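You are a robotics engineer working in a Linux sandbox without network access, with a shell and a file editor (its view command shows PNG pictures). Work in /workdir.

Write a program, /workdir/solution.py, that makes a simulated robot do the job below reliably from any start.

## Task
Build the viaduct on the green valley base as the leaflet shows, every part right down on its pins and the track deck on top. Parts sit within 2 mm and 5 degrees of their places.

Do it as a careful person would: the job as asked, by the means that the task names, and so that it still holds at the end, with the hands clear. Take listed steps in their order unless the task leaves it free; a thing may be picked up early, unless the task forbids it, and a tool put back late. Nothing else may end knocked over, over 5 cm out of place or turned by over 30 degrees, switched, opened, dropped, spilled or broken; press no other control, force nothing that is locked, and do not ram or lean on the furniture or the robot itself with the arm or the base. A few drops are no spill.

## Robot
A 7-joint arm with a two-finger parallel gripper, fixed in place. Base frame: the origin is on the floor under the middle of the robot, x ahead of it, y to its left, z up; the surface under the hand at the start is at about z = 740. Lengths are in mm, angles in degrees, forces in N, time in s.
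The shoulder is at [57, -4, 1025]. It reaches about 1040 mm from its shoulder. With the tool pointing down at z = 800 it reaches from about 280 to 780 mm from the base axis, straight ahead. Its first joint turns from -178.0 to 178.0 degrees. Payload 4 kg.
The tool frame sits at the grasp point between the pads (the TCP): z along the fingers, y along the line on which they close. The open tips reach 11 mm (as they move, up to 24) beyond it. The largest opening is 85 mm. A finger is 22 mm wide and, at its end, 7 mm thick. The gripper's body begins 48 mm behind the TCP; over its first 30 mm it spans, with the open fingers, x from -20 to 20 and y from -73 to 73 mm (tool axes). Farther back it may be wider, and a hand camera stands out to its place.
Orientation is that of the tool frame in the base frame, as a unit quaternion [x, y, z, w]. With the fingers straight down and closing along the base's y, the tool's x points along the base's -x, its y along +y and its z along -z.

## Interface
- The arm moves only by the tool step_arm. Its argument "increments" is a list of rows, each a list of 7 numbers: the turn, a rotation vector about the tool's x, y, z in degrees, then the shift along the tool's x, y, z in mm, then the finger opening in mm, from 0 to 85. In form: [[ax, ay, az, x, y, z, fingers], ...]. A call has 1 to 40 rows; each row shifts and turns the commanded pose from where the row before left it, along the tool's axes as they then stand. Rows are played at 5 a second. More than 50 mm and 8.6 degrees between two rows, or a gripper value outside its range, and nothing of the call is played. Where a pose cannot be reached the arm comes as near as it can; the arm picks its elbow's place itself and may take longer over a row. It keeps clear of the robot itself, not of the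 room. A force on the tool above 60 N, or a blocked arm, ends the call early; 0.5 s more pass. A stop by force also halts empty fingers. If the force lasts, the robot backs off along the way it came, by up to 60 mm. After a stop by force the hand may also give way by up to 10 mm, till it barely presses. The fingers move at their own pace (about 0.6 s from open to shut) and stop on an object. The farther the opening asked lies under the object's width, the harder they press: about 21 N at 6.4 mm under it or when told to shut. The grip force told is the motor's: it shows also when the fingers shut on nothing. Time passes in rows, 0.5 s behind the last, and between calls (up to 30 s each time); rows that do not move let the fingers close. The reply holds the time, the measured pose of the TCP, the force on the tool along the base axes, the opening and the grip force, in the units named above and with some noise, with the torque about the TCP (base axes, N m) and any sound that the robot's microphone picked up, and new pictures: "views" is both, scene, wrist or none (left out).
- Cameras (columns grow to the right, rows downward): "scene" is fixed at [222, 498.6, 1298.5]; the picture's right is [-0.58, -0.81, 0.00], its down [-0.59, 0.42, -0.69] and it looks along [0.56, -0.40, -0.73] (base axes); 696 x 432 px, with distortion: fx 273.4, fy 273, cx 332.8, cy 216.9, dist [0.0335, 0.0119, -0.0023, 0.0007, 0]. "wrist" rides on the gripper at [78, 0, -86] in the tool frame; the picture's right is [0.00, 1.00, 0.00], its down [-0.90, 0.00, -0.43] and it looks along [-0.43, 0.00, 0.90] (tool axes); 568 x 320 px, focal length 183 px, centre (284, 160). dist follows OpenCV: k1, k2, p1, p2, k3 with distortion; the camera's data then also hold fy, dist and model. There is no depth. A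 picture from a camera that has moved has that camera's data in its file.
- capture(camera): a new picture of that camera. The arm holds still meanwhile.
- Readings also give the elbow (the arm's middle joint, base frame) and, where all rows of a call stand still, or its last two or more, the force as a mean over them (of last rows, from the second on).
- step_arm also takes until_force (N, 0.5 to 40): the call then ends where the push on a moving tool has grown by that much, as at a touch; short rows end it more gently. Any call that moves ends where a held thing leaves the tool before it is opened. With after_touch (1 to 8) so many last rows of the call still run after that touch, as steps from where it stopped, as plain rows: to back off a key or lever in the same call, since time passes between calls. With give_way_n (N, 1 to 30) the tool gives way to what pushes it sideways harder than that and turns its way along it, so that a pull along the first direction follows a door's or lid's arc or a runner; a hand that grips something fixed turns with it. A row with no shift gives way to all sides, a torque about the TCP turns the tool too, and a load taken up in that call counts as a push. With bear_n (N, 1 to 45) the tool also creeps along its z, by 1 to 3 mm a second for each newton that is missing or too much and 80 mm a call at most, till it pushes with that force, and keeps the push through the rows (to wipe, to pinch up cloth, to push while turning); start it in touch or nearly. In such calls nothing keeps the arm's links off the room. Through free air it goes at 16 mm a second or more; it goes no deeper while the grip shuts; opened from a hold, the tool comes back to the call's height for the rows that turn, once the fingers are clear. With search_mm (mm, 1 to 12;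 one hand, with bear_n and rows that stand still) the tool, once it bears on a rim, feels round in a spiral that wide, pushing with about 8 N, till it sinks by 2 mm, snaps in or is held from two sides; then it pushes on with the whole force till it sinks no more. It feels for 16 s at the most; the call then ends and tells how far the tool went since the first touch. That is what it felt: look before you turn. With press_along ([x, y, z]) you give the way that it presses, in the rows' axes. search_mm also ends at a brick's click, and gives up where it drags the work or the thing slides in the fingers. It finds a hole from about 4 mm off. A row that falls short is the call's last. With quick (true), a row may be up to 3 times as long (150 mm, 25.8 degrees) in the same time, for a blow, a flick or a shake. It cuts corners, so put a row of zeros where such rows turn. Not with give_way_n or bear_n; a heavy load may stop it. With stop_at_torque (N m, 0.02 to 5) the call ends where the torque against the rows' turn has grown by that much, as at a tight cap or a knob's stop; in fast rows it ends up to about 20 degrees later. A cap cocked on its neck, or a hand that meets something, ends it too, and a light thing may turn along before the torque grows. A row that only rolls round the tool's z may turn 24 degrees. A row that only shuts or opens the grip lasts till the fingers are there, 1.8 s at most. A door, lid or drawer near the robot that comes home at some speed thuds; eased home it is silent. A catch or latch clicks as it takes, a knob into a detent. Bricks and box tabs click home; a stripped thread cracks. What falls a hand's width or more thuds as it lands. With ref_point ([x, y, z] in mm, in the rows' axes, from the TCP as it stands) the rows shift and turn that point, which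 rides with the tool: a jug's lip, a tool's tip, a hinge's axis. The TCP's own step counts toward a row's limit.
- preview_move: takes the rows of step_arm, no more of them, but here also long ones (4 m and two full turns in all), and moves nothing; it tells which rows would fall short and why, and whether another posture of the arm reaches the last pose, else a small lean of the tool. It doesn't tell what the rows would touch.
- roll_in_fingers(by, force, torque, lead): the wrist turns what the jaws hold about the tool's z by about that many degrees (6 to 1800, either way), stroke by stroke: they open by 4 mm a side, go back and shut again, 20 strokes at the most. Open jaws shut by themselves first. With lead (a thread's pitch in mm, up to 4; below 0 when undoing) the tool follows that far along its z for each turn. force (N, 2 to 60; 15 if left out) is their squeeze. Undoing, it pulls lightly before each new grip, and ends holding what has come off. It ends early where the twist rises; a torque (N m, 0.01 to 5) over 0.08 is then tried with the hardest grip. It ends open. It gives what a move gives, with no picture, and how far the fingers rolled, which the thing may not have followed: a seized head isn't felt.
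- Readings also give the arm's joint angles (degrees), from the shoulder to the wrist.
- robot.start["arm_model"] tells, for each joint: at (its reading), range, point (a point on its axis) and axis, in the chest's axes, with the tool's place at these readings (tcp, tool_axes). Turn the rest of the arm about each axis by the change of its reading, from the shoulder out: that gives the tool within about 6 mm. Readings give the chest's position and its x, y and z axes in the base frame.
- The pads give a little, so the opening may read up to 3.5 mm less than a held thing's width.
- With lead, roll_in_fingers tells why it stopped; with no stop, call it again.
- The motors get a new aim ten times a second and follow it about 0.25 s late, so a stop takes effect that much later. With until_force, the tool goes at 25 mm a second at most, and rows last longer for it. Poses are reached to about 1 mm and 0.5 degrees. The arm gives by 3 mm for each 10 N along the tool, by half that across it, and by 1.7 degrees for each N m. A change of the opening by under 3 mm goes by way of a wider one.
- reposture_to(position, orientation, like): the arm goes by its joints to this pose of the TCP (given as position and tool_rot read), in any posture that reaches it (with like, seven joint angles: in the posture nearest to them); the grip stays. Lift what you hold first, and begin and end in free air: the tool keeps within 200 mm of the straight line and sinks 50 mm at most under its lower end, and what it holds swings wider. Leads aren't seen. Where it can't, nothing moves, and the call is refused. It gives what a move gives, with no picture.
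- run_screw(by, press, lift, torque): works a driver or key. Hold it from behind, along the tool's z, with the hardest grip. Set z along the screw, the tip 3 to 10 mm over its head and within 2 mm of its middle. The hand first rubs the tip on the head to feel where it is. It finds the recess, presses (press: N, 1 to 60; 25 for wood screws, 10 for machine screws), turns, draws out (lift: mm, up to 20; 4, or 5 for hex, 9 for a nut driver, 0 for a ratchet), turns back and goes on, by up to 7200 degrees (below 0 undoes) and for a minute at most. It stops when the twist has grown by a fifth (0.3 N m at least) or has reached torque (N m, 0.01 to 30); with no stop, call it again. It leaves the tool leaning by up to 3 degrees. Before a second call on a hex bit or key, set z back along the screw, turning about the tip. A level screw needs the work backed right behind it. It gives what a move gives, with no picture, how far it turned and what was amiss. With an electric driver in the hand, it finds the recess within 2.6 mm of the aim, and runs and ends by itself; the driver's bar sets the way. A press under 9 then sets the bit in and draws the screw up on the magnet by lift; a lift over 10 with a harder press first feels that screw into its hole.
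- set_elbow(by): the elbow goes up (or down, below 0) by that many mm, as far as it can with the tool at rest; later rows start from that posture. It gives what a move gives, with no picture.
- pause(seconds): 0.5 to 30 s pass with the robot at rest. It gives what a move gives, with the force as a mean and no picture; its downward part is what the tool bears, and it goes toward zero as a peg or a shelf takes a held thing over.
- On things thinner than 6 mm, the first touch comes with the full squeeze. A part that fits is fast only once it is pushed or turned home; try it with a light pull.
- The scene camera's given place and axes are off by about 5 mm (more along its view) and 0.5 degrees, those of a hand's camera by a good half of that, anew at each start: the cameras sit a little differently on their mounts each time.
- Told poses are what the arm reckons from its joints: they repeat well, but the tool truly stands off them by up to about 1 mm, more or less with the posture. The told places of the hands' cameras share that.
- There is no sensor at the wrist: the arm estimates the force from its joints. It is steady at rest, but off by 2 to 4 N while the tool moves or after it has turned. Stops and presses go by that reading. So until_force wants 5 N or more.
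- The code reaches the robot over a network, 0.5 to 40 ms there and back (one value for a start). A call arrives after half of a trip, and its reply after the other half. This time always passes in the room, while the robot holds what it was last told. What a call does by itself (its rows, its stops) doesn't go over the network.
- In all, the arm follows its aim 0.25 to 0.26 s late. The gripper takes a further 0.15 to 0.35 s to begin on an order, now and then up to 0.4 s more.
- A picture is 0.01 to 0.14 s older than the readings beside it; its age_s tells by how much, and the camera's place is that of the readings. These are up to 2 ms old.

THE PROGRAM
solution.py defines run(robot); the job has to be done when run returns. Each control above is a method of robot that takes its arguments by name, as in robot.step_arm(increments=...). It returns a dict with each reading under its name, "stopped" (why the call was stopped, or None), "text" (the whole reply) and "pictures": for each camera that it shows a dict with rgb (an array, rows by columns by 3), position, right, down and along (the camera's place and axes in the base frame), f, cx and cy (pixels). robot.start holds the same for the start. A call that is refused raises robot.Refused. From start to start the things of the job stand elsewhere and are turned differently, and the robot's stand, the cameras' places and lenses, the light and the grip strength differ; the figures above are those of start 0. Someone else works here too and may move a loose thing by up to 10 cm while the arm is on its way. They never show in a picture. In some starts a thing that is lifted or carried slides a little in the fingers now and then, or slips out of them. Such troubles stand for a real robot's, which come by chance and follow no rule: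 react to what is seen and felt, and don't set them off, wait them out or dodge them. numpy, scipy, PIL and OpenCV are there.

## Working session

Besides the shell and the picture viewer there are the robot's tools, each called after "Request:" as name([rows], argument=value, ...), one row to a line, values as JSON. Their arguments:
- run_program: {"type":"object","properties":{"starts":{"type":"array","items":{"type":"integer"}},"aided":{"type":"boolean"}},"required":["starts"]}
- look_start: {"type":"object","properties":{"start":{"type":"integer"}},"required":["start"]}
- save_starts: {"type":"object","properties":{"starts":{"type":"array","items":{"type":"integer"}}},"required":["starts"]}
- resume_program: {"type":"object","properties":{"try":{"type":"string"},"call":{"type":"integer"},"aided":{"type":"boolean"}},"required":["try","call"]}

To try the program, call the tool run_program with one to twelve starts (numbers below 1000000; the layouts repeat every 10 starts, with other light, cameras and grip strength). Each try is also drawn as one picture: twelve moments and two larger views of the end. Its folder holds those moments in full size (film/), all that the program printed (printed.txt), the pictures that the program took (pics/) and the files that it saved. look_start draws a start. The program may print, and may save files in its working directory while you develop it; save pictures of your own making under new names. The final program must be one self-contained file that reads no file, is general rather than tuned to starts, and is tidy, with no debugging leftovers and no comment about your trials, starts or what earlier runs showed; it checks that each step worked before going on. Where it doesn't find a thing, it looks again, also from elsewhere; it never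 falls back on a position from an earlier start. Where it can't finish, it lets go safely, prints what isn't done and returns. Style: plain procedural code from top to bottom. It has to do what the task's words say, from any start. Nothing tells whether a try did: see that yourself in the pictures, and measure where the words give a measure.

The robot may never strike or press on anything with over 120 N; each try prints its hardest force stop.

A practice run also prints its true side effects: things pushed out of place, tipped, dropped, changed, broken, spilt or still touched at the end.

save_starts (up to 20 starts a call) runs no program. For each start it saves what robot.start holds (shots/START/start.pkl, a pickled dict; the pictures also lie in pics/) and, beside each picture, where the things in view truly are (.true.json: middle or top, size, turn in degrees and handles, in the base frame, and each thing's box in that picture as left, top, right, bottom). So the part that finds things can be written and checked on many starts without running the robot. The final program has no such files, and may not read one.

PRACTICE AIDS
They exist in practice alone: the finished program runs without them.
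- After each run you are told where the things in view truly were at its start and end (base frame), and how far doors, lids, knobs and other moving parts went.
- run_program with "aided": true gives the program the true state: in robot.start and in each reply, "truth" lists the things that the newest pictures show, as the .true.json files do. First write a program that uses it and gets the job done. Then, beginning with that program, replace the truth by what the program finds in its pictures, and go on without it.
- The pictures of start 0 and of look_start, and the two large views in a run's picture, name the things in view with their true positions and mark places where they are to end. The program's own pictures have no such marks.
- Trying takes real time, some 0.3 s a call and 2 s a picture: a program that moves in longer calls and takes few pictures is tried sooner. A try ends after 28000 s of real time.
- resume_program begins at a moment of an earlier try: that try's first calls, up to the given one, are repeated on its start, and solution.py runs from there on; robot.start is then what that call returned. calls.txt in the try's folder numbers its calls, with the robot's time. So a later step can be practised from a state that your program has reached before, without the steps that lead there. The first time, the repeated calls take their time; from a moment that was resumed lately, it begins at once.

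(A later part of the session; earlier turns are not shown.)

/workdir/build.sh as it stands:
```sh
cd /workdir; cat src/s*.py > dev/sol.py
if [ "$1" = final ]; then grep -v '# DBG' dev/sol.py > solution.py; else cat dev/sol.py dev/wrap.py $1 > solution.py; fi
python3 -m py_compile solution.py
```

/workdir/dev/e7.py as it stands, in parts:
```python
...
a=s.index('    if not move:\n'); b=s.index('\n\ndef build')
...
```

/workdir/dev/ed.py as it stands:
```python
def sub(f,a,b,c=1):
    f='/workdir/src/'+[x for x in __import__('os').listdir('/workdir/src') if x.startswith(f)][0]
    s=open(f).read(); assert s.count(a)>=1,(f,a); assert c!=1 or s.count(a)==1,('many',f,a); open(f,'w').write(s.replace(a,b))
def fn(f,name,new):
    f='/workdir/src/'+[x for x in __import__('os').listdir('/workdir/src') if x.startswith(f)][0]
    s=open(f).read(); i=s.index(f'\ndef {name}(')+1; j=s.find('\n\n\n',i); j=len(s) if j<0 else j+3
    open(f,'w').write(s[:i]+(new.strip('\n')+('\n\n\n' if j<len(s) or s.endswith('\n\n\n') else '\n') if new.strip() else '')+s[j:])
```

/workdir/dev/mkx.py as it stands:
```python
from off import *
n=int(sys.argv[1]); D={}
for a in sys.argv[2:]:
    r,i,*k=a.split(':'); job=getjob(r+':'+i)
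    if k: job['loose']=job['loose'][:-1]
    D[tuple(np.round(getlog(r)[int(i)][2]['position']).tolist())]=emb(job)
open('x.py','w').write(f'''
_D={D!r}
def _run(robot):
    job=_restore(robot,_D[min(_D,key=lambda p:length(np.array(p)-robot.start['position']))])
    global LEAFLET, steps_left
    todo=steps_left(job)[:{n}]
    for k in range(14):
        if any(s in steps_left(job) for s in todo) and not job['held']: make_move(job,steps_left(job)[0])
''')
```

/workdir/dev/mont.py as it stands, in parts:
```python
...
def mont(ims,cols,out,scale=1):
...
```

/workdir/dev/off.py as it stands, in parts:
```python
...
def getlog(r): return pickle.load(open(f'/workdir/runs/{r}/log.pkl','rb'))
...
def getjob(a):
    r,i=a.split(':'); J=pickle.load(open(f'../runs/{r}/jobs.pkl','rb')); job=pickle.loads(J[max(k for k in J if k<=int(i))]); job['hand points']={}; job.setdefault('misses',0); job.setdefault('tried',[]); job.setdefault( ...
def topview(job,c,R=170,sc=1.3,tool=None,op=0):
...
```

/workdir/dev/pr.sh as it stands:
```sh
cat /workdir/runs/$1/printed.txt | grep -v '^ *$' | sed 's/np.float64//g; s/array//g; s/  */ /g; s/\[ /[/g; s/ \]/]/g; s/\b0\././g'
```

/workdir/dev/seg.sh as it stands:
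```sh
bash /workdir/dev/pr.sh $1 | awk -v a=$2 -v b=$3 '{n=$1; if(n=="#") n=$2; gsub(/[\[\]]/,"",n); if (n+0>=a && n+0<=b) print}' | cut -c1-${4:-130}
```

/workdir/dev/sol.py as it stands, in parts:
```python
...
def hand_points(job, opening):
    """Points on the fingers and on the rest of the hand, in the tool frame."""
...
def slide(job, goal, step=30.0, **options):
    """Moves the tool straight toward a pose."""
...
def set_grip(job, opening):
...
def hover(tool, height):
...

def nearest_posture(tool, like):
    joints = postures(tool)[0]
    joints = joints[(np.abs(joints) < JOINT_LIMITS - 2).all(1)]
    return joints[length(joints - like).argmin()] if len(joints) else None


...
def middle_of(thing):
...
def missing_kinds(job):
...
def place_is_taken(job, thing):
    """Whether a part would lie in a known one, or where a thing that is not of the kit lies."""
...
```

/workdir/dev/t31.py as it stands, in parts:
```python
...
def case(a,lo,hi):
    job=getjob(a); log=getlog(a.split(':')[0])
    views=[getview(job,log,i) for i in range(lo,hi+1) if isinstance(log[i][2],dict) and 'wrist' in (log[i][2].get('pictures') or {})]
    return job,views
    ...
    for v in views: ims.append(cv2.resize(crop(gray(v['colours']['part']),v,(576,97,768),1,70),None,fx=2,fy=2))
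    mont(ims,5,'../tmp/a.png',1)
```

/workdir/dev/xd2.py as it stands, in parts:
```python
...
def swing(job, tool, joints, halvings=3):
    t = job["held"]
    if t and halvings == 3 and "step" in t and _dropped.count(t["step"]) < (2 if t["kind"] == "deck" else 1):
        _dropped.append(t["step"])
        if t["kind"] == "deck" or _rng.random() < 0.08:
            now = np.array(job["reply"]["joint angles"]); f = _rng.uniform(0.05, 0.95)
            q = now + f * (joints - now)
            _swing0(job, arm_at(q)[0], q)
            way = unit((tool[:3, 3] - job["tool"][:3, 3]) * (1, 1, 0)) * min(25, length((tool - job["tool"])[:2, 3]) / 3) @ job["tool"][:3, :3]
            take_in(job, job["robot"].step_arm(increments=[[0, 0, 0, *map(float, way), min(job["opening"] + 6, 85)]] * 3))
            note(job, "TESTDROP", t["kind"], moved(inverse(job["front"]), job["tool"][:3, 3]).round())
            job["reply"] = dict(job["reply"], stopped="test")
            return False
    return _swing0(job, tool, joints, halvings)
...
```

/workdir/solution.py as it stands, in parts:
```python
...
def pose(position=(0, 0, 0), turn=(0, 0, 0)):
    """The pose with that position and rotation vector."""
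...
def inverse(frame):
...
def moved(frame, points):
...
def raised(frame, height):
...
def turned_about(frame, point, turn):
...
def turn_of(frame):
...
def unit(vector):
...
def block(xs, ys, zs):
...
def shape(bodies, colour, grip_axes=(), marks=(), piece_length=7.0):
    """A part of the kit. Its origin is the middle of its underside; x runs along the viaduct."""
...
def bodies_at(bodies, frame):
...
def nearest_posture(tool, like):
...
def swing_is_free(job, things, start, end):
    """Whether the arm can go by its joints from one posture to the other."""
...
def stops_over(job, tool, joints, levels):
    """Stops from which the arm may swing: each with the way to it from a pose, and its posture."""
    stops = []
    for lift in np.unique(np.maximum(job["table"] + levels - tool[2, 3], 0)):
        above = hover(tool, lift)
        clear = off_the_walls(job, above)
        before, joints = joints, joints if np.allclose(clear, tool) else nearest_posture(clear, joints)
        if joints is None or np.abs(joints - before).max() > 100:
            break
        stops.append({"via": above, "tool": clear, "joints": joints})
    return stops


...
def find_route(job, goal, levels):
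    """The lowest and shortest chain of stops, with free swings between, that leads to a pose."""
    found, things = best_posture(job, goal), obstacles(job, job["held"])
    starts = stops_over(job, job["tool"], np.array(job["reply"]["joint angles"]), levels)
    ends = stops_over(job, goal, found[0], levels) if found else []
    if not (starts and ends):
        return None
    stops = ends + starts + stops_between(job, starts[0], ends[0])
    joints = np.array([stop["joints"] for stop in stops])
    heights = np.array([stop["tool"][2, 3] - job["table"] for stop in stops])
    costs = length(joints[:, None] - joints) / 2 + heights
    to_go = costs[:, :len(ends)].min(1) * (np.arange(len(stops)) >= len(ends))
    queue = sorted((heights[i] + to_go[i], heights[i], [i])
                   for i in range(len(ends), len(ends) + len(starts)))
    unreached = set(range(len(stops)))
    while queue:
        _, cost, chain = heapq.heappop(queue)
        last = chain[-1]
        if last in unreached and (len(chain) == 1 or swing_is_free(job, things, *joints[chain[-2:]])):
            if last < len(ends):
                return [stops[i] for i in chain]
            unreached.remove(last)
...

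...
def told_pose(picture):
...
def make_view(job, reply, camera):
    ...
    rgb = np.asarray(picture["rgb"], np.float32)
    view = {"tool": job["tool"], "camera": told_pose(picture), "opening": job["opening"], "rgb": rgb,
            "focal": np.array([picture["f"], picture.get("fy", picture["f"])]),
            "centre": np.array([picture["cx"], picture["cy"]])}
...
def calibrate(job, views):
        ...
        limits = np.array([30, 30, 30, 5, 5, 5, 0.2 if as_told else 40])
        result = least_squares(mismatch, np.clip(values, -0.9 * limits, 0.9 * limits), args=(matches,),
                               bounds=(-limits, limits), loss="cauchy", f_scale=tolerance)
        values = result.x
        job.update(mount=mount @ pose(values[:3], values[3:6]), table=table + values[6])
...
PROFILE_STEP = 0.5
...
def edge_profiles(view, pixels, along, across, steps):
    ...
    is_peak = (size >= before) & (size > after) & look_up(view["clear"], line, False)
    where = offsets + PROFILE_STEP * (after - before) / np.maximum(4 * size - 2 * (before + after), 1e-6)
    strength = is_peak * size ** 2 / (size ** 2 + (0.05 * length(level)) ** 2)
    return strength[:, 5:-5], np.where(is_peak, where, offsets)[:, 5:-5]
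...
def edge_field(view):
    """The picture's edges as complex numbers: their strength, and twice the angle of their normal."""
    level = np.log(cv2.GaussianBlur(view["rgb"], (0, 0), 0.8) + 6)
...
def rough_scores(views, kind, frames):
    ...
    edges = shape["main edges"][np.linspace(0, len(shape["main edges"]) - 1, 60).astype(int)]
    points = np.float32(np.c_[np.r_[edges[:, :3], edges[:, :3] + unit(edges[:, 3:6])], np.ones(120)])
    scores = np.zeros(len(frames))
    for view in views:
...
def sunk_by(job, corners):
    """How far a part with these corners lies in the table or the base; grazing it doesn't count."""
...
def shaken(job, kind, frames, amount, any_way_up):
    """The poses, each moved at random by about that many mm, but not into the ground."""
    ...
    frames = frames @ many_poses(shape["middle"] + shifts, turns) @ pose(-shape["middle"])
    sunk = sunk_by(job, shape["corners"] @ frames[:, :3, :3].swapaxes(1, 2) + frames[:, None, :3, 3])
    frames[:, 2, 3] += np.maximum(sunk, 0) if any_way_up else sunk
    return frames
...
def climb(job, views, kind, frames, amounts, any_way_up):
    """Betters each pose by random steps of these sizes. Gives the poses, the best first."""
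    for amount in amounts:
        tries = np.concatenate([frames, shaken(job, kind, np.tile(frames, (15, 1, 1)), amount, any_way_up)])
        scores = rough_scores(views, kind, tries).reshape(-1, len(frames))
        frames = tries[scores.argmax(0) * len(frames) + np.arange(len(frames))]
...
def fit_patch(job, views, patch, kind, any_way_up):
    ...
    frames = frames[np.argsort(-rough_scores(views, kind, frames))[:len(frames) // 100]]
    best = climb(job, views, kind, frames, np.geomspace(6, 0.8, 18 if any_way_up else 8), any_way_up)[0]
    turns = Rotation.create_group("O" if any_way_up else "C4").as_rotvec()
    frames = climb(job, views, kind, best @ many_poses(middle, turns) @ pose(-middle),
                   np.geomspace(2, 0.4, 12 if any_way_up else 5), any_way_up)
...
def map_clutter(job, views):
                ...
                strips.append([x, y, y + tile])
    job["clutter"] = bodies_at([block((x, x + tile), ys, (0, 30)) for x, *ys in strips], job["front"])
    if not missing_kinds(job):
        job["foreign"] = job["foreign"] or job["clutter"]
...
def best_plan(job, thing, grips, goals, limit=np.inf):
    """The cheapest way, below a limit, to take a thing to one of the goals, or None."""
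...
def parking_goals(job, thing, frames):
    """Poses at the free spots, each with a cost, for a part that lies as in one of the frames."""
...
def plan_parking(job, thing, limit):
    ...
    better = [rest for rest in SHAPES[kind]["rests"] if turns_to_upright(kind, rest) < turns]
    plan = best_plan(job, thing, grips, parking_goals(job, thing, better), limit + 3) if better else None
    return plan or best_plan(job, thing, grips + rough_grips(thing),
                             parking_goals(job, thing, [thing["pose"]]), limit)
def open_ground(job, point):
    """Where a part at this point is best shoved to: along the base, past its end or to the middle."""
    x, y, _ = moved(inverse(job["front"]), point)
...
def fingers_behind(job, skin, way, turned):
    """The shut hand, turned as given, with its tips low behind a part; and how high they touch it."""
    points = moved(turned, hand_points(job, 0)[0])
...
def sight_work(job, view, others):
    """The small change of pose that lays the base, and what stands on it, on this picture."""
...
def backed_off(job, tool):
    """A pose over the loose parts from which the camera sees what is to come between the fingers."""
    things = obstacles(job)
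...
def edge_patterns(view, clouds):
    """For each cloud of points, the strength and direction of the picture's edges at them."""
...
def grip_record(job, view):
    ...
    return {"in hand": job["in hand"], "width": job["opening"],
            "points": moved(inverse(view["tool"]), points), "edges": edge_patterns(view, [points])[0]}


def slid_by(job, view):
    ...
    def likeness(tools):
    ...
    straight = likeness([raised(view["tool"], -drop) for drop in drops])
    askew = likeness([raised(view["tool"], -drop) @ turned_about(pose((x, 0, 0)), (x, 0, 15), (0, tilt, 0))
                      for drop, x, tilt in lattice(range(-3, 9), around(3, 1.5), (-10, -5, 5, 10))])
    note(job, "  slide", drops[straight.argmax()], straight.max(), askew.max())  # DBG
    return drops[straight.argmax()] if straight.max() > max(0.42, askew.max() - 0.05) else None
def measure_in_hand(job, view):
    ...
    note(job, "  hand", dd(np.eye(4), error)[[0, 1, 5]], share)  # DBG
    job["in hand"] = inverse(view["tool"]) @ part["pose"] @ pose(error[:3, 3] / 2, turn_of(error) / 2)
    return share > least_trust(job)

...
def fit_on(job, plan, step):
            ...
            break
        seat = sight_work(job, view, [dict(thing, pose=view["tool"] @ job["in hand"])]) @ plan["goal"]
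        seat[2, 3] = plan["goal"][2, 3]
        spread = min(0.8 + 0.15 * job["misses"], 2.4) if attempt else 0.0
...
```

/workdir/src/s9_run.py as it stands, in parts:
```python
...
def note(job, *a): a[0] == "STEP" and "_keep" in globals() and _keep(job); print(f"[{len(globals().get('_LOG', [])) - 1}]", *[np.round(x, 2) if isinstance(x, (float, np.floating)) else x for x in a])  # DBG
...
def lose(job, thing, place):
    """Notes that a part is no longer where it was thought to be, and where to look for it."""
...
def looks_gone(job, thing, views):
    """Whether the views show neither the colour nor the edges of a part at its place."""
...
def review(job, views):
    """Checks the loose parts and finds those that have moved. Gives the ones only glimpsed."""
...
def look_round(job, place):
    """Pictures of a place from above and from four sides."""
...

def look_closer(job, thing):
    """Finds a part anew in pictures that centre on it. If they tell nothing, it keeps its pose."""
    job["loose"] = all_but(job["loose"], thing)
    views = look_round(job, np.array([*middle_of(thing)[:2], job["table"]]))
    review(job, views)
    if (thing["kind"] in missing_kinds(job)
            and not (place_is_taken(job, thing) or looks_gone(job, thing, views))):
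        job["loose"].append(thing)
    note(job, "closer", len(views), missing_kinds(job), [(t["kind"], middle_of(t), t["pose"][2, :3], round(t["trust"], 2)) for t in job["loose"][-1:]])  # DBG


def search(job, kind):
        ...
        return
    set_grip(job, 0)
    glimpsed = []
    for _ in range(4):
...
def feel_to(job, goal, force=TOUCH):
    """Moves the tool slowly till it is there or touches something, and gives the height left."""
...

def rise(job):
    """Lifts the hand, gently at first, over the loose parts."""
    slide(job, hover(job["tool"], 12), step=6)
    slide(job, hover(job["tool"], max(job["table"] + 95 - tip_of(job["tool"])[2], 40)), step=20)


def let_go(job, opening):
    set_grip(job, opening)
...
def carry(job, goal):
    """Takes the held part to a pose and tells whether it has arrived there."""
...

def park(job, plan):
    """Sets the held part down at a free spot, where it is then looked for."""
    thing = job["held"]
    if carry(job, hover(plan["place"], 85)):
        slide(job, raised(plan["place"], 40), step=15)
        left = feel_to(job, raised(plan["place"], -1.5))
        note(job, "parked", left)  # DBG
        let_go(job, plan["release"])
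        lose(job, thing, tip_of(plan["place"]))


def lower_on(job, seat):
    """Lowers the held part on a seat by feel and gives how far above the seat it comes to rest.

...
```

```bash
cd /workdir/dev; cat > e12.py <<'EOF'
from ed import *
sub('s3','''        before, joints = joints, joints if np.allclose(clear, tool) else nearest_posture(clear, joints)
''','''        before = joints
        joints = before if np.allclose(clear, tool) else nearest_posture(clear, before)
''')
sub('s3','''        last = chain[-1]
        if last in unreached and (len(chain) == 1 or swing_is_free(job, things, *joints[chain[-2:]])):
''','''        last, last_swing = chain[-1], joints[chain[-2:]]
        if last in unreached and (len(chain) == 1 or swing_is_free(job, things, *last_swing)):
''')
sub('s4','''    view = {"tool": job["tool"], "camera": told_pose(picture), "opening": job["opening"], "rgb": rgb,
            "focal": np''','''    view = {"tool": job["tool"], "camera": told_pose(picture), "opening": job["opening"],
            "rgb": rgb, "focal": np''')
sub('s4','''        result = least_squares(mismatch, np.clip(values, -0.9 * limits, 0.9 * limits), args=(matches,),
                               bounds=(-limits, limits), loss="cauchy", f_scale=tolerance)
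''','''        values = np.clip(values, -0.9 * limits, 0.9 * limits)
        result = least_squares(mismatch, values, args=(matches,), bounds=(-limits, limits),
                               loss="cauchy", f_scale=tolerance)
''')
sub('s5','''    where = offsets + PROFILE_STEP * (after - before) / np.maximum(4 * size - 2 * (before + after), 1e-6)
''','''    bend = np.maximum(4 * size - 2 * (before + after), 1e-6)
    where = offsets + PROFILE_STEP * (after - before) / bend
''')
sub('s7','''"""The picture's edges as complex numbers: their strength, and twice the angle of their normal."""''','''"""The picture's edges as complex numbers: their strength and twice their normal's angle."""''')
sub('s7','''    points = np.float32(np.c_[np.r_[edges[:, :3], edges[:, :3] + unit(edges[:, 3:6])], np.ones(120)])
''','''    points = np.concatenate([edges[:, :3], edges[:, :3] + unit(edges[:, 3:6])])
    points = np.float32(np.c_[points, np.ones(len(points))])
''')
sub('s7','''    sunk = sunk_by(job, shape["corners"] @ frames[:, :3, :3].swapaxes(1, 2) + frames[:, None, :3, 3])
''','''    corners = shape["corners"] @ frames[:, :3, :3].swapaxes(1, 2) + frames[:, None, :3, 3]
    sunk = sunk_by(job, corners)
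''')
sub('s7','''        tries = np.concatenate([frames, shaken(job, kind, np.tile(frames, (15, 1, 1)), amount, any_way_up)])
''','''        copies = np.tile(frames, (15, 1, 1))
        tries = np.concatenate([frames, shaken(job, kind, copies, amount, any_way_up)])
''')
sub('s7','''    best = climb(job, views, kind, frames, np.geomspace(6, 0.8, 18 if any_way_up else 8), any_way_up)[0]
''','''    best = climb(job, views, kind, frames,
                 np.geomspace(6, 0.8, 18 if any_way_up else 8), any_way_up)[0]
''')
sub('s7','''    job["clutter"] = bodies_at([block((x, x + tile), ys, (0, 30)) for x, *ys in strips], job["front"])
''','''    blocks = [block((x, x + tile), ys, (0, 30)) for x, *ys in strips]
    job["clutter"] = bodies_at(blocks, job["front"])
''')
sub('s8','''    plan = best_plan(job, thing, grips, parking_goals(job, thing, better), limit + 3) if better else None
''','''    plan = better and best_plan(job, thing, grips, parking_goals(job, thing, better), limit + 3)
''')
sub('s8','''"""Where a part at this point is best shoved to: along the base, past its end or to the middle."""''','''"""Where to shove a part from this point: along the base, past its end or to the middle."""''')
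sub('s8','''"""The shut hand, turned as given, with its tips low behind a part; and how high they touch it."""''','''"""The shut hand, so turned, with its tips low behind a part; and how high they touch it."""''')
sub('s9','''"""A pose over the loose parts from which the camera sees what is to come between the fingers."""''','''"""A pose over the loose parts from which the camera sees what is to be gripped."""''')
sub('s9','''            "points": moved(inverse(view["tool"]), points), "edges": edge_patterns(view, [points])[0]}''','''            "points": moved(inverse(view["tool"]), points),
            "edges": edge_patterns(view, [points])[0]}''')
sub('s9','''    askew = likeness([raised(view["tool"], -drop) @ turned_about(pose((x, 0, 0)), (x, 0, 15), (0, tilt, 0))
''','''    askew = likeness([raised(view["tool"], -drop)
                      @ turned_about(pose((x, 0, 0)), (x, 0, 15), (0, tilt, 0))
''')
sub('s9','''    job["in hand"] = inverse(view["tool"]) @ part["pose"] @ pose(error[:3, 3] / 2, turn_of(error) / 2)
''','''    half_error = pose(error[:3, 3] / 2, turn_of(error) / 2)
    job["in hand"] = inverse(view["tool"]) @ part["pose"] @ half_error
''')
sub('s9','''        seat = sight_work(job, view, [dict(thing, pose=view["tool"] @ job["in hand"])]) @ plan["goal"]
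''','''        in_fingers = dict(thing, pose=view["tool"] @ job["in hand"])
        seat = sight_work(job, view, [in_fingers]) @ plan["goal"]
''')
EOF
python3 e12.py; sed -e 's/if t\["kind"\] == "deck" or _rng.random() < 0.08:/if _rng.random() < (0.6 if t["kind"] == "deck" else 0.17):/' -e 's/< (2 if t\["kind"\] == "deck" else 1)/< 1/' -e 's/f = _rng.uniform(0.05, 0.95)/f = _rng.uniform(0.0, 0.85)/' -e 's/min(25, length((tool - job\["tool"\])\[:2, 3\]) \/ 3)/min(22, length((tool - job["tool"])[:2, 3]) \/ 4)/' xd2.py > xd3.py; cd ..; bash build.sh dev/xd3.py; tail -22 solution.py | head -12
```

```text
_swing0 = swing
_rng = None
def swing(job, tool, joints, halvings=3):
    t = job["held"]
    if t and halvings == 3 and "step" in t and _dropped.count(t["step"]) < 1:
        _dropped.append(t["step"])
        if _rng.random() < (0.6 if t["kind"] == "deck" else 0.17):
            now = np.array(job["reply"]["joint angles"]); f = _rng.uniform(0.0, 0.85)
            q = now + f * (joints - now)
            _swing0(job, arm_at(q)[0], q)
            way = unit((tool[:3, 3] - job["tool"][:3, 3]) * (1, 1, 0)) * min(22, length((tool - job["tool"])[:2, 3]) / 4) @ job["tool"][:3, :3]
            take_in(job, job["robot"].step_arm(increments=[[0, 0, 0, *map(float, way), min(job["opening"] + 6, 85)]] * 3))
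```

Request:
run_program(starts=[78,79,80,81,82,83,85,87])

```text
start 78: the program ran to its end; ended at 2663 s after 1056 calls; force stops 0; side effects: none; picture: runs/025_start78/film.png
truly, at the start (base frame, mm): stone abutment middle [450.0, -42.0, 771.0], turned 55.0 degrees; stone abutment middle [477.0, 204.0, 771.0], turned -41.0 degrees; pier footing middle [613.0, 119.0, 751.0], turned -8.0 degrees; short stone pier middle [622.0, 44.0, 763.0], turned -174.0 degrees; pier cap middle [693.0, -75.0, 748.0], turned -99.0 degrees; pier footing middle [818.0, 336.0, 751.0], turned -42.0 degrees; tall stone pier middle [591.0, -60.0, 775.0], turned -164.0 degrees; pier cap middle [723.0, -208.0, 748.0], turned -154.0 degrees; pier footing middle [477.0, 66.0, 751.0], turned -139.0 degrees; medium stone pier middle [687.0, 64.0, 769.0], turned -132.0 degrees; pier cap middle [381.0, 48.0, 748.0], turned -68.0 degrees; girder span middle [609.0, 266.0, 748.0], turned 160.0 degrees; girder span middle [548.0, 358.0, 748.0], turned 22.0 degrees; girder span middle [646.0, -196.0, 748.0], turned -110.0 degrees; girder span middle [438.0, -170.0, 748.0], turned -154.0 degrees; track deck middle [542.0, 43.0, 748.0], turned -90.0 degrees
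truly, at the end (base frame, mm): stone abutment middle [790.0, -66.0, 790.0], turned 90.0 degrees; stone abutment middle [784.0, 350.0, 762.0], turned -94.0 degrees; pier footing middle [770.0, 134.0, 788.0], turned 90.0 degrees; short stone pier middle [769.0, 136.0, 814.0], turned -90.0 degrees; pier cap middle [770.0, 116.0, 807.0], turned -91.0 degrees; pier footing middle [768.0, 51.0, 769.0], turned -90.0 degrees; tall stone pier middle [769.0, 85.0, 790.0], turned -90.0 degrees; pier cap middle [771.0, 28.0, 781.0], turned 92.0 degrees; pier footing middle [772.0, -34.0, 777.0], turned -89.0 degrees; medium stone pier middle [772.0, -1.0, 779.0], turned -88.0 degrees; pier cap middle [769.0, 139.0, 837.0], turned -91.0 degrees; girder span middle [764.0, 192.0, 801.0], turned -68.0 degrees; girder span middle [786.0, 77.0, 762.0], turned 0.0 degrees; girder span middle [848.0, -156.0, 751.0], turned 93.0 degrees; girder span middle [811.0, 71.0, 777.0], turned 102.0 degrees; track deck middle [542.0, 43.0, 748.0], turned -90.0 degrees

start 79: the program ran to its end; ended at 1509 s after 751 calls; force stops 0; side effects: none; picture: runs/025_start79/film.png
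truly, at the start (base frame, mm): stone abutment middle [447.0, -140.0, 771.0], turned 167.0 degrees; stone abutment middle [579.0, 53.0, 771.0], turned -170.0 degrees; pier footing middle [777.0, 176.0, 751.0], turned 46.0 degrees; short stone pier middle [568.0, -402.0, 763.0], turned -124.0 degrees; pier cap middle [602.0, -120.0, 748.0], turned 38.0 degrees; pier footing middle [645.0, -8.0, 751.0], turned -174.0 degrees; tall stone pier middle [579.0, -239.0, 775.0], turned -103.0 degrees; pier cap middle [361.0, -119.0, 748.0], turned -153.0 degrees; pier footing middle [671.0, 177.0, 751.0], turned 10.0 degrees; medium stone pier middle [618.0, -300.0, 769.0], turned 12.0 degrees; pier cap middle [651.0, -243.0, 748.0], turned -163.0 degrees; girder span middle [427.0, 160.0, 748.0], turned 151.0 degrees; girder span middle [378.0, 30.0, 748.0], turned -81.0 degrees; girder span middle [444.0, -307.0, 748.0], turned 168.0 degrees; girder span middle [392.0, -201.0, 748.0], turned 176.0 degrees; track deck middle [510.0, -70.0, 748.0], turned -90.0 degrees
truly, at the end (base frame, mm): stone abutment middle [720.0, -297.0, 831.0], turned -90.0 degrees; stone abutment middle [720.0, 83.0, 831.0], turned 90.0 degrees; pier footing middle [720.0, -17.0, 787.0], turned 90.0 degrees; short stone pier middle [720.0, -17.0, 813.0], turned 90.0 degrees; pier cap middle [720.0, -107.0, 836.0], turned 90.0 degrees; pier footing middle [720.0, -107.0, 763.0], turned -90.0 degrees; tall stone pier middle [721.0, -107.0, 801.0], turned 90.0 degrees; pier cap middle [720.0, -17.0, 836.0], turned -90.0 degrees; pier footing middle [720.0, -197.0, 775.0], turned -90.0 degrees; medium stone pier middle [721.0, -197.0, 807.0], turned -90.0 degrees; pier cap middle [720.0,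 -197.0, 836.0], turned 89.0 degrees; girder span middle [720.0, -242.0, 848.0], turned -90.0 degrees; girder span middle [720.0, -152.0, 848.0], turned -90.0 degrees; girder span middle [720.0, 28.0, 848.0], turned 90.0 degrees; girder span middle [720.0, -62.0, 848.0], turned 90.0 degrees; track deck middle [719.0, -107.0, 857.0], turned -90.0 degrees

start 80: the program ran to its end; ended at 1127 s after 551 calls; force stops 0; side effects: none; picture: runs/025_start80/film.png
truly, at the start (base frame, mm): stone abutment middle [608.0, -347.0, 771.0], turned 78.0 degrees; stone abutment middle [449.0, 127.0, 771.0], turned 11.0 degrees; pier footing middle [418.0, -9.0, 751.0], turned -155.0 degrees; short stone pier middle [540.0, -313.0, 763.0], turned -162.0 degrees; pier cap middle [437.0, 64.0, 748.0], turned -19.0 degrees; pier footing middle [491.0, 247.0, 751.0], turned 87.0 degrees; tall stone pier middle [664.0, -215.0, 775.0], turned 65.0 degrees; pier cap middle [642.0, -42.0, 748.0], turned -87.0 degrees; pier footing middle [691.0, 41.0, 751.0], turned 82.0 degrees; medium stone pier middle [688.0, -117.0, 769.0], turned -159.0 degrees; pier cap middle [591.0, -92.0, 748.0], turned 100.0 degrees; girder span middle [713.0, 231.0, 748.0], turned 14.0 degrees; girder span middle [588.0, 90.0, 748.0], turned -96.0 degrees; girder span middle [438.0, -189.0, 748.0], turned 24.0 degrees; girder span middle [421.0, -110.0, 748.0], turned -158.0 degrees; track deck middle [535.0, -56.0, 748.0], turned -91.0 degrees
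truly, at the end (base frame, mm): stone abutment middle [770.0, -247.0, 831.0], turned -90.0 degrees; stone abutment middle [770.0, 133.0, 831.0], turned 90.0 degrees; pier footing middle [770.0, -57.0, 763.0], turned -89.0 degrees; short stone pier middle [770.0, 33.0, 813.0], turned 90.0 degrees; pier cap middle [770.0, -57.0, 836.0], turned 90.0 degrees; pier footing middle [770.0, 33.0, 787.0], turned 90.0 degrees; tall stone pier middle [770.0, -57.0, 801.0], turned 90.0 degrees; pier cap middle [770.0, -147.0, 836.0], turned -90.0 degrees; pier footing middle [770.0, -147.0, 775.0], turned 90.0 degrees; medium stone pier middle [770.0, -147.0, 807.0], turned 90.0 degrees; pier cap middle [770.0, 33.0, 836.0], turned -90.0 degrees; girder span middle [770.0, -12.0, 848.0], turned -90.0 degrees; girder span middle [771.0, -192.0, 848.0], turned -90.0 degrees; girder span middle [770.0, 78.0, 848.0], turned 90.0 degrees; girder span middle [771.0, -102.0, 848.0], turned -90.0 degrees; track deck middle [770.0, -58.0, 857.0], turned 90.0 degrees

start 81: the program ran to its end; ended at 1114 s after 553 calls; force stops 0; side effects: none; picture: runs/025_start81/film.png
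truly, at the start (base frame, mm): stone abutment middle [606.0, -172.0, 771.0], turned -38.0 degrees; stone abutment middle [616.0, 162.0, 771.0], turned -178.0 degrees; pier footing middle [399.0, 251.0, 751.0], turned -94.0 degrees; short stone pier middle [703.0, -209.0, 763.0], turned 86.0 degrees; pier cap middle [623.0, -101.0, 748.0], turned 10.0 degrees; pier footing middle [458.0, 359.0, 751.0], turned -129.0 degrees; tall stone pier middle [567.0, -234.0, 775.0], turned -102.0 degrees; pier cap middle [541.0, 410.0, 748.0], turned -175.0 degrees; pier footing middle [587.0, 36.0, 751.0], turned -118.0 degrees; medium stone pier middle [540.0, -110.0, 769.0], turned 94.0 degrees; pier cap middle [558.0, 103.0, 748.0], turned -62.0 degrees; girder span middle [364.0, 149.0, 748.0], turned 120.0 degrees; girder span middle [644.0, 276.0, 748.0], turned -128.0 degrees; girder span middle [402.0, -63.0, 748.0], turned 66.0 degrees; girder span middle [378.0, -197.0, 748.0], turned 60.0 degrees; track deck middle [492.0, 43.0, 748.0], turned -90.0 degrees
truly, at the end (base frame, mm): stone abutment middle [720.0, -147.0, 831.0], turned -90.0 degrees; stone abutment middle [720.0, 233.0, 831.0], turned 90.0 degrees; pier footing middle [720.0, 133.0, 787.0], turned 90.0 degrees; short stone pier middle [720.0, 133.0, 813.0], turned 90.0 degrees; pier cap middle [720.0, 43.0, 836.0], turned -91.0 degrees; pier footing middle [720.0, -47.0, 775.0], turned 90.0 degrees; tall stone pier middle [720.0, 43.0, 801.0], turned -90.0 degrees; pier cap middle [720.0, -47.0, 836.0], turned 91.0 degrees; pier footing middle [720.0, 43.0, 763.0], turned -90.0 degrees; medium stone pier middle [720.0, -47.0, 807.0], turned 90.0 degrees; pier cap middle [720.0, 133.0, 836.0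], turned -90.0 degrees; girder span middle [720.0, -2.0, 848.0], turned 90.0 degrees; girder span middle [720.0, -92.0, 848.0], turned 90.0 degrees; girder span middle [720.0, 88.0, 848.0], turned 90.0 degrees; girder span middle [720.0, 178.0, 848.0], turned -90.0 degrees; track deck middle [720.0, 42.0, 857.0], turned -90.0 degrees

start 82: the program ran to its end; ended at 2275 s after 868 calls; force stops 0; side effects: none; picture: runs/025_start82/film.png
truly, at the start (base frame, mm): stone abutment middle [569.0, -217.0, 771.0], turned -122.0 degrees; stone abutment middle [475.0, 232.0, 771.0], turned 69.0 degrees; pier footing middle [599.0, 337.0, 751.0], turned -135.0 degrees; short stone pier middle [352.0, -234.0, 763.0], turned -45.0 degrees; pier cap middle [792.0, 285.0, 748.0], turned -23.0 degrees; pier footing middle [408.0, -10.0, 751.0], turned 176.0 degrees; tall stone pier middle [374.0, -111.0, 775.0], turned 71.0 degrees; pier cap middle [540.0, 176.0, 748.0], turned 163.0 degrees; pier footing middle [600.0, 94.0, 751.0], turned -93.0 degrees; medium stone pier middle [597.0, -114.0, 769.0], turned 110.0 degrees; pier cap middle [446.0, -289.0, 748.0], turned 178.0 degrees; girder span middle [618.0, 208.0, 748.0], turned -56.0 degrees; girder span middle [602.0, -38.0, 748.0], turned 20.0 degrees; girder span middle [349.0, 103.0, 748.0], turned 39.0 degrees; girder span middle [551.0, -308.0, 748.0], turned 33.0 degrees; track deck middle [492.0, -7.0, 748.0], turned -90.0 degrees
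truly, at the end (base frame, mm): stone abutment middle [720.0, -197.0, 831.0], turned -90.0 degrees; stone abutment middle [720.0, 183.0, 831.0], turned 90.0 degrees; pier footing middle [720.0, -97.0, 775.0], turned 90.0 degrees; short stone pier middle [720.0, 83.0, 813.0], turned -89.0 degrees; pier footing middle [720.0, -7.0, 763.0], turned 90.0 degrees; tall stone pier middle [720.0, -7.0, 801.0], turned 90.0 degrees; pier cap middle [720.0, 83.0, 836.0], turned -90.0 degrees; pier footing middle [720.0, 83.0, 787.0], turned -90.0 degrees; medium stone pier middle [720.0, -97.0, 807.0], turned 90.0 degrees; pier cap middle [720.0, -7.0, 836.0], turned -90.0 degrees; girder span middle [618.0, 208.0, 748.0], turned -56.0 degrees; girder span middle [602.0, -38.0, 748.0], turned 20.0 degrees; girder span middle [349.0, 103.0, 748.0], turned 39.0 degrees; girder span middle [551.0, -308.0, 748.0], turned 33.0 degrees; track deck middle [492.0, -7.0, 748.0], turned -90.0 degrees; viaduct leaflet middle [893.0, -46.0, 873.0], turned -85.0 degrees

start 83: the program ran to its end; ended at 1494 s after 696 calls; force stops 0; side effects: none; picture: runs/025_start83/film.png
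truly, at the start (base frame, mm): stone abutment middle [506.0, -377.0, 771.0], turned -166.0 degrees; stone abutment middle [569.0, -174.0, 771.0], turned 79.0 degrees; pier footing middle [603.0, -385.0, 751.0], turned -34.0 degrees; short stone pier middle [243.0, -437.0, 763.0], turned -117.0 degrees; pier cap middle [702.0, -194.0, 748.0], turned -16.0 degrees; pier footing middle [732.0, -293.0, 751.0], turned 39.0 degrees; tall stone pier middle [362.0, -274.0, 775.0], turned -118.0 degrees; pier cap middle [346.0, -667.0, 748.0], turned -140.0 degrees; pier footing middle [654.0, -295.0, 751.0], turned 55.0 degrees; medium stone pier middle [294.0, -635.0, 769.0], turned -117.0 degrees; pier cap middle [222.0, -491.0, 748.0], turned 137.0 degrees; girder span middle [462.0, -178.0, 748.0], turned 65.0 degrees; girder span middle [584.0, -261.0, 748.0], turned 32.0 degrees; girder span middle [421.0, -463.0, 748.0], turned -9.0 degrees; girder span middle [288.0, -293.0, 748.0], turned 112.0 degrees; track deck middle [406.0, -355.0, 748.0], turned -134.0 degrees
truly, at the end (base frame, mm): stone abutment middle [440.0, -649.0, 831.0], turned -135.0 degrees; stone abutment middle [709.0, -380.0, 831.0], turned 44.0 degrees; pier footing middle [511.0, -578.0, 775.0], turned 45.0 degrees; short stone pier middle [638.0, -451.0, 813.0], turned -135.0 degrees; pier cap middle [638.0, -450.0, 836.0], turned 46.0 degrees; pier footing middle [574.0, -514.0, 763.0], turned 45.0 degrees; tall stone pier middle [574.0, -514.0, 801.0], turned -135.0 degrees; pier cap middle [511.0, -578.0, 836.0], turned 45.0 degrees; pier footing middle [638.0, -451.0, 787.0], turned 45.0 degrees; medium stone pier middle [511.0, -578.0, 807.0], turned -135.0 degrees; pier cap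 middle [574.0, -514.0, 836.0], turned -135.0 degrees; girder span middle [606.0, -482.0, 848.0], turned 45.0 degrees; girder span middle [479.0, -610.0, 848.0], turned 45.0 degrees; girder span middle [670.0, -419.0, 848.0], turned -135.0 degrees; girder span middle [542.0, -546.0, 848.0], turned 45.0 degrees; track deck middle [574.0, -514.0, 857.0], turned -135.0 degrees

start 85: the program ran to its end; ended at 1482 s after 750 calls; force stops 0; side effects: none; picture: runs/025_start85/film.png
truly, at the start (base frame, mm): stone abutment middle [448.0, -155.0, 771.0], turned 5.0 degrees; stone abutment middle [629.0, 359.0, 771.0], turned -176.0 degrees; pier footing middle [780.0, 318.0, 751.0], turned 3.0 degrees; short stone pier middle [654.0, -243.0, 763.0], turned 141.0 degrees; pier cap middle [478.0, 43.0, 748.0], turned -75.0 degrees; pier footing middle [649.0, 75.0, 751.0], turned 79.0 degrees; tall stone pier middle [731.0, -205.0, 775.0], turned -37.0 degrees; pier cap middle [673.0, -99.0, 748.0], turned 24.0 degrees; pier footing middle [647.0, 243.0, 751.0], turned -18.0 degrees; medium stone pier middle [616.0, -143.0, 769.0], turned -95.0 degrees; pier cap middle [535.0, -183.0, 748.0], turned 31.0 degrees; girder span middle [675.0, 1.0, 748.0], turned -30.0 degrees; girder span middle [441.0, 293.0, 748.0], turned -175.0 degrees; girder span middle [395.0, 68.0, 748.0], turned -29.0 degrees; girder span middle [456.0, -62.0, 748.0], turned 154.0 degrees; track deck middle [557.0, 113.0, 748.0], turned -92.0 degrees
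truly, at the end (base frame, mm): stone abutment middle [770.0, -147.0, 831.0], turned -90.0 degrees; stone abutment middle [770.0, 233.0, 831.0], turned 91.0 degrees; pier footing middle [770.0, 43.0, 763.0], turned 90.0 degrees; short stone pier middle [770.0, 133.0, 813.0], turned -90.0 degrees; pier cap middle [771.0, 133.0, 836.0], turned -90.0 degrees; pier footing middle [770.0, 133.0, 787.0], turned 90.0 degrees; tall stone pier middle [770.0, 43.0, 801.0], turned 90.0 degrees; pier cap middle [770.0, -47.0, 836.0], turned 90.0 degrees; pier footing middle [770.0, -47.0, 775.0], turned 90.0 degrees; medium stone pier middle [770.0, -47.0, 807.0], turned -90.0 degrees; pier cap middle [770.0, 43.0, 836.0], turned 90.0 degrees; girder span middle [770.0, -92.0, 848.0], turned -90.0 degrees; girder span middle [770.0, 178.0, 848.0], turned 90.0 degrees; girder span middle [770.0, 89.0, 848.0], turned -90.0 degrees; girder span middle [770.0, -1.0, 848.0], turned 90.0 degrees; track deck middle [770.0, 43.0, 857.0], turned -90.0 degrees

start 87: the program ran to its end; ended at 1122 s after 514 calls; force stops 0; side effects: none; picture: runs/025_start87/film.png
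truly, at the start (base frame, mm): stone abutment middle [463.0, 14.0, 771.0], turned 24.0 degrees; stone abutment middle [791.0, 287.0, 771.0], turned 57.0 degrees; pier footing middle [441.0, 160.0, 751.0], turned -89.0 degrees; short stone pier middle [538.0, -290.0, 763.0], turned 148.0 degrees; pier cap middle [507.0, -117.0, 748.0], turned -8.0 degrees; pier footing middle [429.0, 226.0, 751.0], turned 101.0 degrees; tall stone pier middle [422.0, -115.0, 775.0], turned -84.0 degrees; pier cap middle [663.0, -4.0, 748.0], turned 4.0 degrees; pier footing middle [631.0, 286.0, 751.0], turned 118.0 degrees; medium stone pier middle [638.0, -202.0, 769.0], turned -69.0 degrees; pier cap middle [769.0, -254.0, 748.0], turned -39.0 degrees; girder span middle [662.0, 99.0, 748.0], turned -102.0 degrees; girder span middle [719.0, 228.0, 748.0], turned 5.0 degrees; girder span middle [412.0, -211.0, 748.0], turned 17.0 degrees; girder span middle [676.0, -82.0, 748.0], turned 156.0 degrees; track deck middle [563.0, -27.0, 748.0], turned -88.0 degrees
truly, at the end (base frame, mm): stone abutment middle [770.0, -197.0, 831.0], turned -91.0 degrees; stone abutment middle [770.0, 183.0, 831.0], turned 90.0 degrees; pier footing middle [770.0, 83.0, 787.0], turned -90.0 degrees; short stone pier middle [770.0, 83.0, 813.0], turned -90.0 degrees; pier cap middle [770.0, -7.0, 836.0], turned 90.0 degrees; pier footing middle [770.0, -7.0, 763.0], turned -90.0 degrees; tall stone pier middle [770.0, -7.0, 801.0], turned -90.0 degrees; pier cap middle [770.0, 83.0, 836.0], turned 89.0 degrees; pier footing middle [770.0, -97.0, 775.0], turned 90.0 degrees; medium stone pier middle [771.0, -97.0, 807.0], turned 90.0 degrees; pier cap middle [770.0, -97.0, 836.0], turned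 -90.0 degrees; girder span middle [770.0, -52.0, 848.0], turned 90.0 degrees; girder span middle [771.0, -142.0, 848.0], turned -90.0 degrees; girder span middle [770.0, 128.0, 848.0], turned -90.0 degrees; girder span middle [770.0, 38.0, 848.0], turned 90.0 degrees; track deck middle [770.0, -6.0, 857.0], turned -90.0 degrees
```

```bash
cd /workdir; bash build.sh; python3 dev/drops.py 025
```

```text
025_start78
  97 footing [ -16 -107 120 ] sF ok 136
  461 girder [148 -18 163 ] sPs?V?0V0V0V0V?0V0V0V0V0V0V0V0V0V0V0V0
025_start79
  80 footing [-198 -25 182 ] sF ok 120
  369 cap [ 1 -7 145 ] sF ok 433
  470 girder [-165 -33 166 ] sF ok 519
  553 girder [-26 -86 159 ] sF ok 590
  669 deck [ -20 -108 188 ] sF ok 708
 BUILT
025_start80
  102 abutment [-48 -89 171 ] ggsPsF ok 190
  225 footing [ -3 -18 122 ] sF ok 284
 BUILT
025_start81
  134 short pier [-76 2 164 ] sPsF ok 235
  310 cap [ 75 -47 136 ] sF ok 359
  471 deck [ -5 -50 142 ] sF ok 511
 BUILT
025_start82
  46 abutment [ 78 -73 160 ] sF ok 71
  236 cap [-185 49 200 ] sF ok 277
025_start83
  176 short pier [ 130 -230 136 ] sPsF ok 254
  390 girder [-50 -6 172 ] sF ok 451
  515 REAL sPsPsF ok 632
 BUILT
025_start85
  61 abutment [197 -22 169 ] gsPsF ok 175
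  191 footing [-105 -13 161 ] sF ok 249
  370 REAL sF ok 406
  570 REAL sF ok 609
  664 deck [ -46 -120 213 ] sF ok 703
 BUILT
025_start87
  407 deck [ 1 -9 171 ] sF ok 473
 BUILT
```

```bash
cd /workdir; bash dev/seg.sh 025_start78 455 640 | grep -vE "seated.*True|^\[[0-9]*\] (hand|route)" | cut -c1-170 | head -34; echo; bash dev/seg.sh 025_start82 25 400 | grep -vE "seated.*True|^\[[0-9]*\] (look|hand|slide|grip|lowered|route)" | cut -c1-190
```

```text
[455] grip 22.9 23.2
[461] TESTDROP girder [148. -18. 163.]
[462] SLIPPED [751.5 -105.6 902.3]
[465] seated? girder [.32 -2.31 . . . .65] False .17 .0
[480] seated? girder [1.99 -1.71 10.33 1.53 1.73 -1.36] False .28 .02
[490] CHECK 4
[502] searched 1 [] [('girder', ([662.03, -63.88, 747.8]), ([., ., -1.]), (.85))]
[512] closer 5 [] [('girder', ([661.85, -63.94, 747.8]), ([., ., -1.]), (.89))]
[512] STEP ('girder', 135) park ('girder', ([662., -64.]), ([., ., -1.]), (3.3))
[515] look [.19 .18 -.06] .93
[519] grip 22.9 23.2
[526] parked 2.18
[541] CHECK 4
[553] searched 0 ['girder'] [('deck', ([541.95, 42.91, 748.3]), ([., ., 1.]), (.63))]
[581] surveyed 14 ['girder'] [('deck', ([541.95, 42.91, 748.3]), ([., ., 1.]), (.63))]
[581] seated? girder [. . . . . -.] False .0 .0
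# 588 REFUSED reposture_to it found no way there; nothing moved
# 594 REFUSED reposture_to it found no way there; nothing moved
[598] seated? girder [3.38 1.64 9.43 -2.11 -1.36 -.66] False .24 .07
[598] STEP ('girder', 135) None None
[627] surveyed 14 [] [('girder', ([810.38, 70.28, 776.58]), ([.16, -.03, .99]), (.71))]
[627] STEP ('girder', 135) None None

[32] stock [] 739.8 [73.31 3.4 -86.4] [719.7 -7.07 739.8 . . -89.96] .61
[32] STEP ('abutment', -190) fit ('abutment', ([569., -217.]), ([., ., 1.]), (.3))
# 46 step_arm 131.0 None {'heard': 'thud'}
[46] TESTDROP abutment [78. -73. 160.]
[47] SLIPPED [646.5 -85.1 900.2]
[58] MOVED medium pier [596.67 -113.39 764.8] .7 .43
[58] searched 0 [] [('medium pier', ([589.83, -113.95, 764.8]), ([., ., 1.]), (.68))]
[58] STEP ('abutment', -190) fit ('abutment', ([474., 232.]), ([., ., 1.]), (.3))
[75] STEP ('abutment', 190) fit ('abutment', ([633., -110.]), ([., ., 1.]), (.7))
[93] STEP ('footing', -90) fit ('footing', ([600., 94.]), ([., ., 1.]), (2.4))
[111] STEP ('footing', 0) fit ('footing', ([408., -10.]), ([., ., 1.]), (1.5))
[128] STEP ('footing', 90) fit ('footing', ([598., 337.]), ([., ., 1.]), (4.9))
[148] STEP ('short pier', -90) fit ('short pier', ([351., -234.]), ([., ., 1.]), (.3))
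[168] STEP ('tall pier', 0) fit ('tall pier', ([374., -111.]), ([., ., 1.]), (.5))
[187] STEP ('medium pier', 90) fit ('medium pier', ([590., -114.]), ([., ., 1.]), (.3))
[206] STEP ('cap', -90) fit ('cap', ([540., 176.]), ([., ., 1.]), (.5))
[223] STEP ('cap', 0) fit ('cap', ([792., 285.]), ([., ., 1.]), (1.1))
[236] TESTDROP cap [-185. 49. 200.]
[237] SLIPPED [768.3 178. 939.4]
[248] CHECK 4
[263] searched 0 [] [('cap', ([773.97, 85.31, 754.82]), ([1. , -.05, .03]), (.67))]
[263] STEP ('cap', 0) fit ('cap', ([445., -290.]), ([., ., 1.]), (1.5))
[282] STEP ('cap', 90) shove ('cap', ([774., 85.]), ([1., -., .]), (14.0))
[301] CHECK 4
[317] searched 0 [] [('cap', ([773.68, 84.78, 751.8]), ([-1., ., .]), (.74))]
[317] STEP ('cap', 90) None None
[346] surveyed 14 ['cap'] [('girder', ([550.67, -307.86, 747.8]), ([., ., 1.]), (.63))]
[346] STEP ('cap', 90) None None
[375] surveyed 14 [] [('cap', ([773.87, 84.97, 751.8]), ([-1., ., .]), (.77))]
[388] closer 5 [] [('cap', ([773.49, 84.67, 751.8]), ([1., ., .]), (.7))]
[388] STEP ('cap', 90) None None
```

```bash
cd /workdir/dev; export OMP_NUM_THREADS=1; cat > t40.py <<'EOF'
from t31 import *
job=getjob('025_start78:512'); log=getlog('025_start78'); ims=[]
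for i in range(515,630):
    n,k,r=log[i]
    if isinstance(r,dict) and r.get('pictures') and (i<556 or i>574):
        im=cv2.resize(np.asarray(r['pictures']['wrist']['rgb'])[...,::-1].astype(np.uint8),None,fx=.42,fy=.42,interpolation=cv2.INTER_AREA); cv2.putText(im,str(i),(2,14),0,.5,(0,0,255),1); ims.append(im)
mont(ims[:30],6,'../tmp/a.png',1)
EOF
python3 t40.py
```

```text
(no output)
```

View /workdir/tmp/a.png

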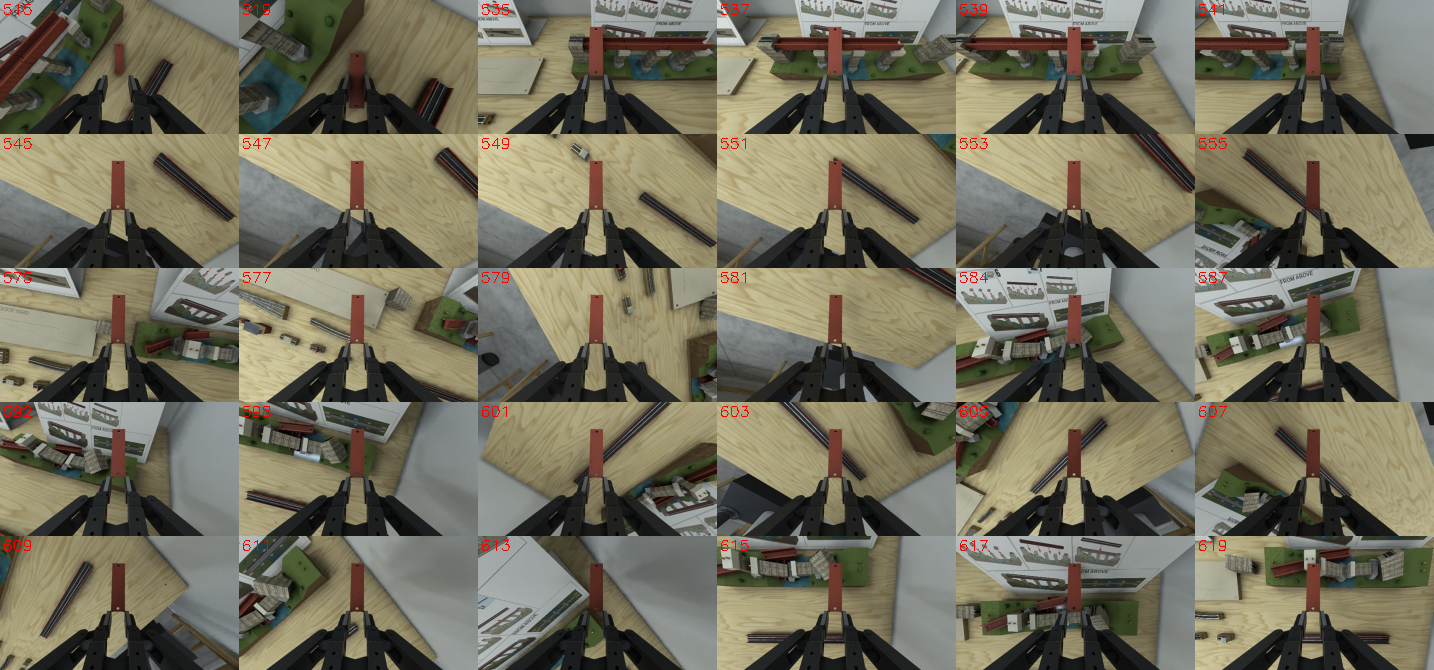

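```bash
cd /workdir/dev; cat > e13.py <<'EOF'
from ed import *
sub('s3','''def nearest_posture(tool, like):''','''def shut_empty(job):
    """Shuts the fingers for looking about. If they catch something, they leave it and go higher."""
    for _ in range(3):
        set_grip(job, 0)
        if job["opening"] < 2:
            break
        note(job, "BAD SHUT", job["opening"])  # DBG
        set_grip(job, min(job["opening"] + 8, 85))
        slide(job, hover(job["tool"], 25), step=8)


def nearest_posture(tool, like):''')
fn('s9','look_closer','''
def look_closer(job, thing):
    """Finds a part anew in pictures that centre on it. If they tell nothing, it keeps its pose."""
    views = look_round(job, np.array([*middle_of(thing)[:2], job["table"]]))
    lose(job, thing, middle_of(thing))
    review(job, views)
    if (thing["kind"] in missing_kinds(job)
            and not (place_is_taken(job, thing) or looks_gone(job, thing, views))):
        job["loose"].append(thing)
    note(job, "closer", len(views), missing_kinds(job), [(t["kind"], middle_of(t), t["pose"][2, :3], round(t["trust"], 2)) for t in job["loose"][-1:]])  # DBG
''')
sub('s9','''    set_grip(job, 0)
    glimpsed = []''','''    shut_empty(job)
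    glimpsed = []''')
sub('s9','''    set_grip(job, 0)
    views = []''','''    shut_empty(job)
    views = []''',2)
fn('s9','rise','''
def rise(job):
    """Lifts the hand, gently at first, over the loose parts."""
    slide(job, hover(job["tool"], 12), step=6)
    height = moved(job["tool"], hand_points(job, 0)[0])[:, 2].min() - job["table"]
    slide(job, hover(job["tool"], max((88 if job["held"] else 102) - height, 40)), step=20)
''')
fn('s9','park','''
def park(job, plan):
    """Sets the held part down at a free spot and looks how it has come to lie."""
    thing = job["held"]
    if carry(job, hover(plan["place"], 85)):
        slide(job, raised(plan["place"], 40), step=15)
        feel_to(job, raised(plan["place"], -1.5))
        note(job, "parked", (job["tool"] - plan["place"])[2, 3])  # DBG
        thing["pose"] = job["tool"] @ job["in hand"]
        let_go(job, plan["release"])
        shut_empty(job)
        look_closer(job, thing)
''')
EOF
python3 e13.py; cd ..; bash build.sh; grep -n "set_grip(job, 0)" src/*.py; cd dev; python3 - <<'EOF'
from off import *
for r in ('023_start60','023_start65','025_start81'):
    log=getlog(r); w=[x[2]['gripper_width'] for x in log if x[0]=='step_arm' and len(x[1]['increments'])==2 and not np.any(x[1]['increments'])]
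    print(sorted(set(np.round(w,1).tolist()))[:9])
EOF
```

```text
src/s3_move.py:108:        set_grip(job, 0)
src/s9_run.py:214:        set_grip(job, 0)
src/s9_run.py:346:    set_grip(job, 0)
src/s9_run.py:479:    set_grip(job, 0)
[0.0, 18.1, 22.9, 23.3, 24.1, 24.4, 25.9, 28.9, 38.1]
[0.0, 16.8, 17.9, 22.7, 23.2, 25.9, 29.1, 38.1, 40.0]
[0.0, 18.0, 22.8, 23.3, 24.0, 25.9, 28.8, 31.9, 37.9]
```

```bash
cd /workdir/dev; sed -i "s/job.setdefault('misses',0);/job.setdefault('misses',0); job.setdefault('begun',set());/" off.py; python3 mkx.py 2 025_start78:512; cd ..; bash build.sh dev/x.py; sed -n '510,514p' runs/025_start78/calls.txt | cut -c1-150
```

```text
510 1021.1 s step_arm
511 1022.8 s reposture_to
512 1023.5 s step_arm
513 1031.1 s step_arm
514 1037.9 s reposture_to
```

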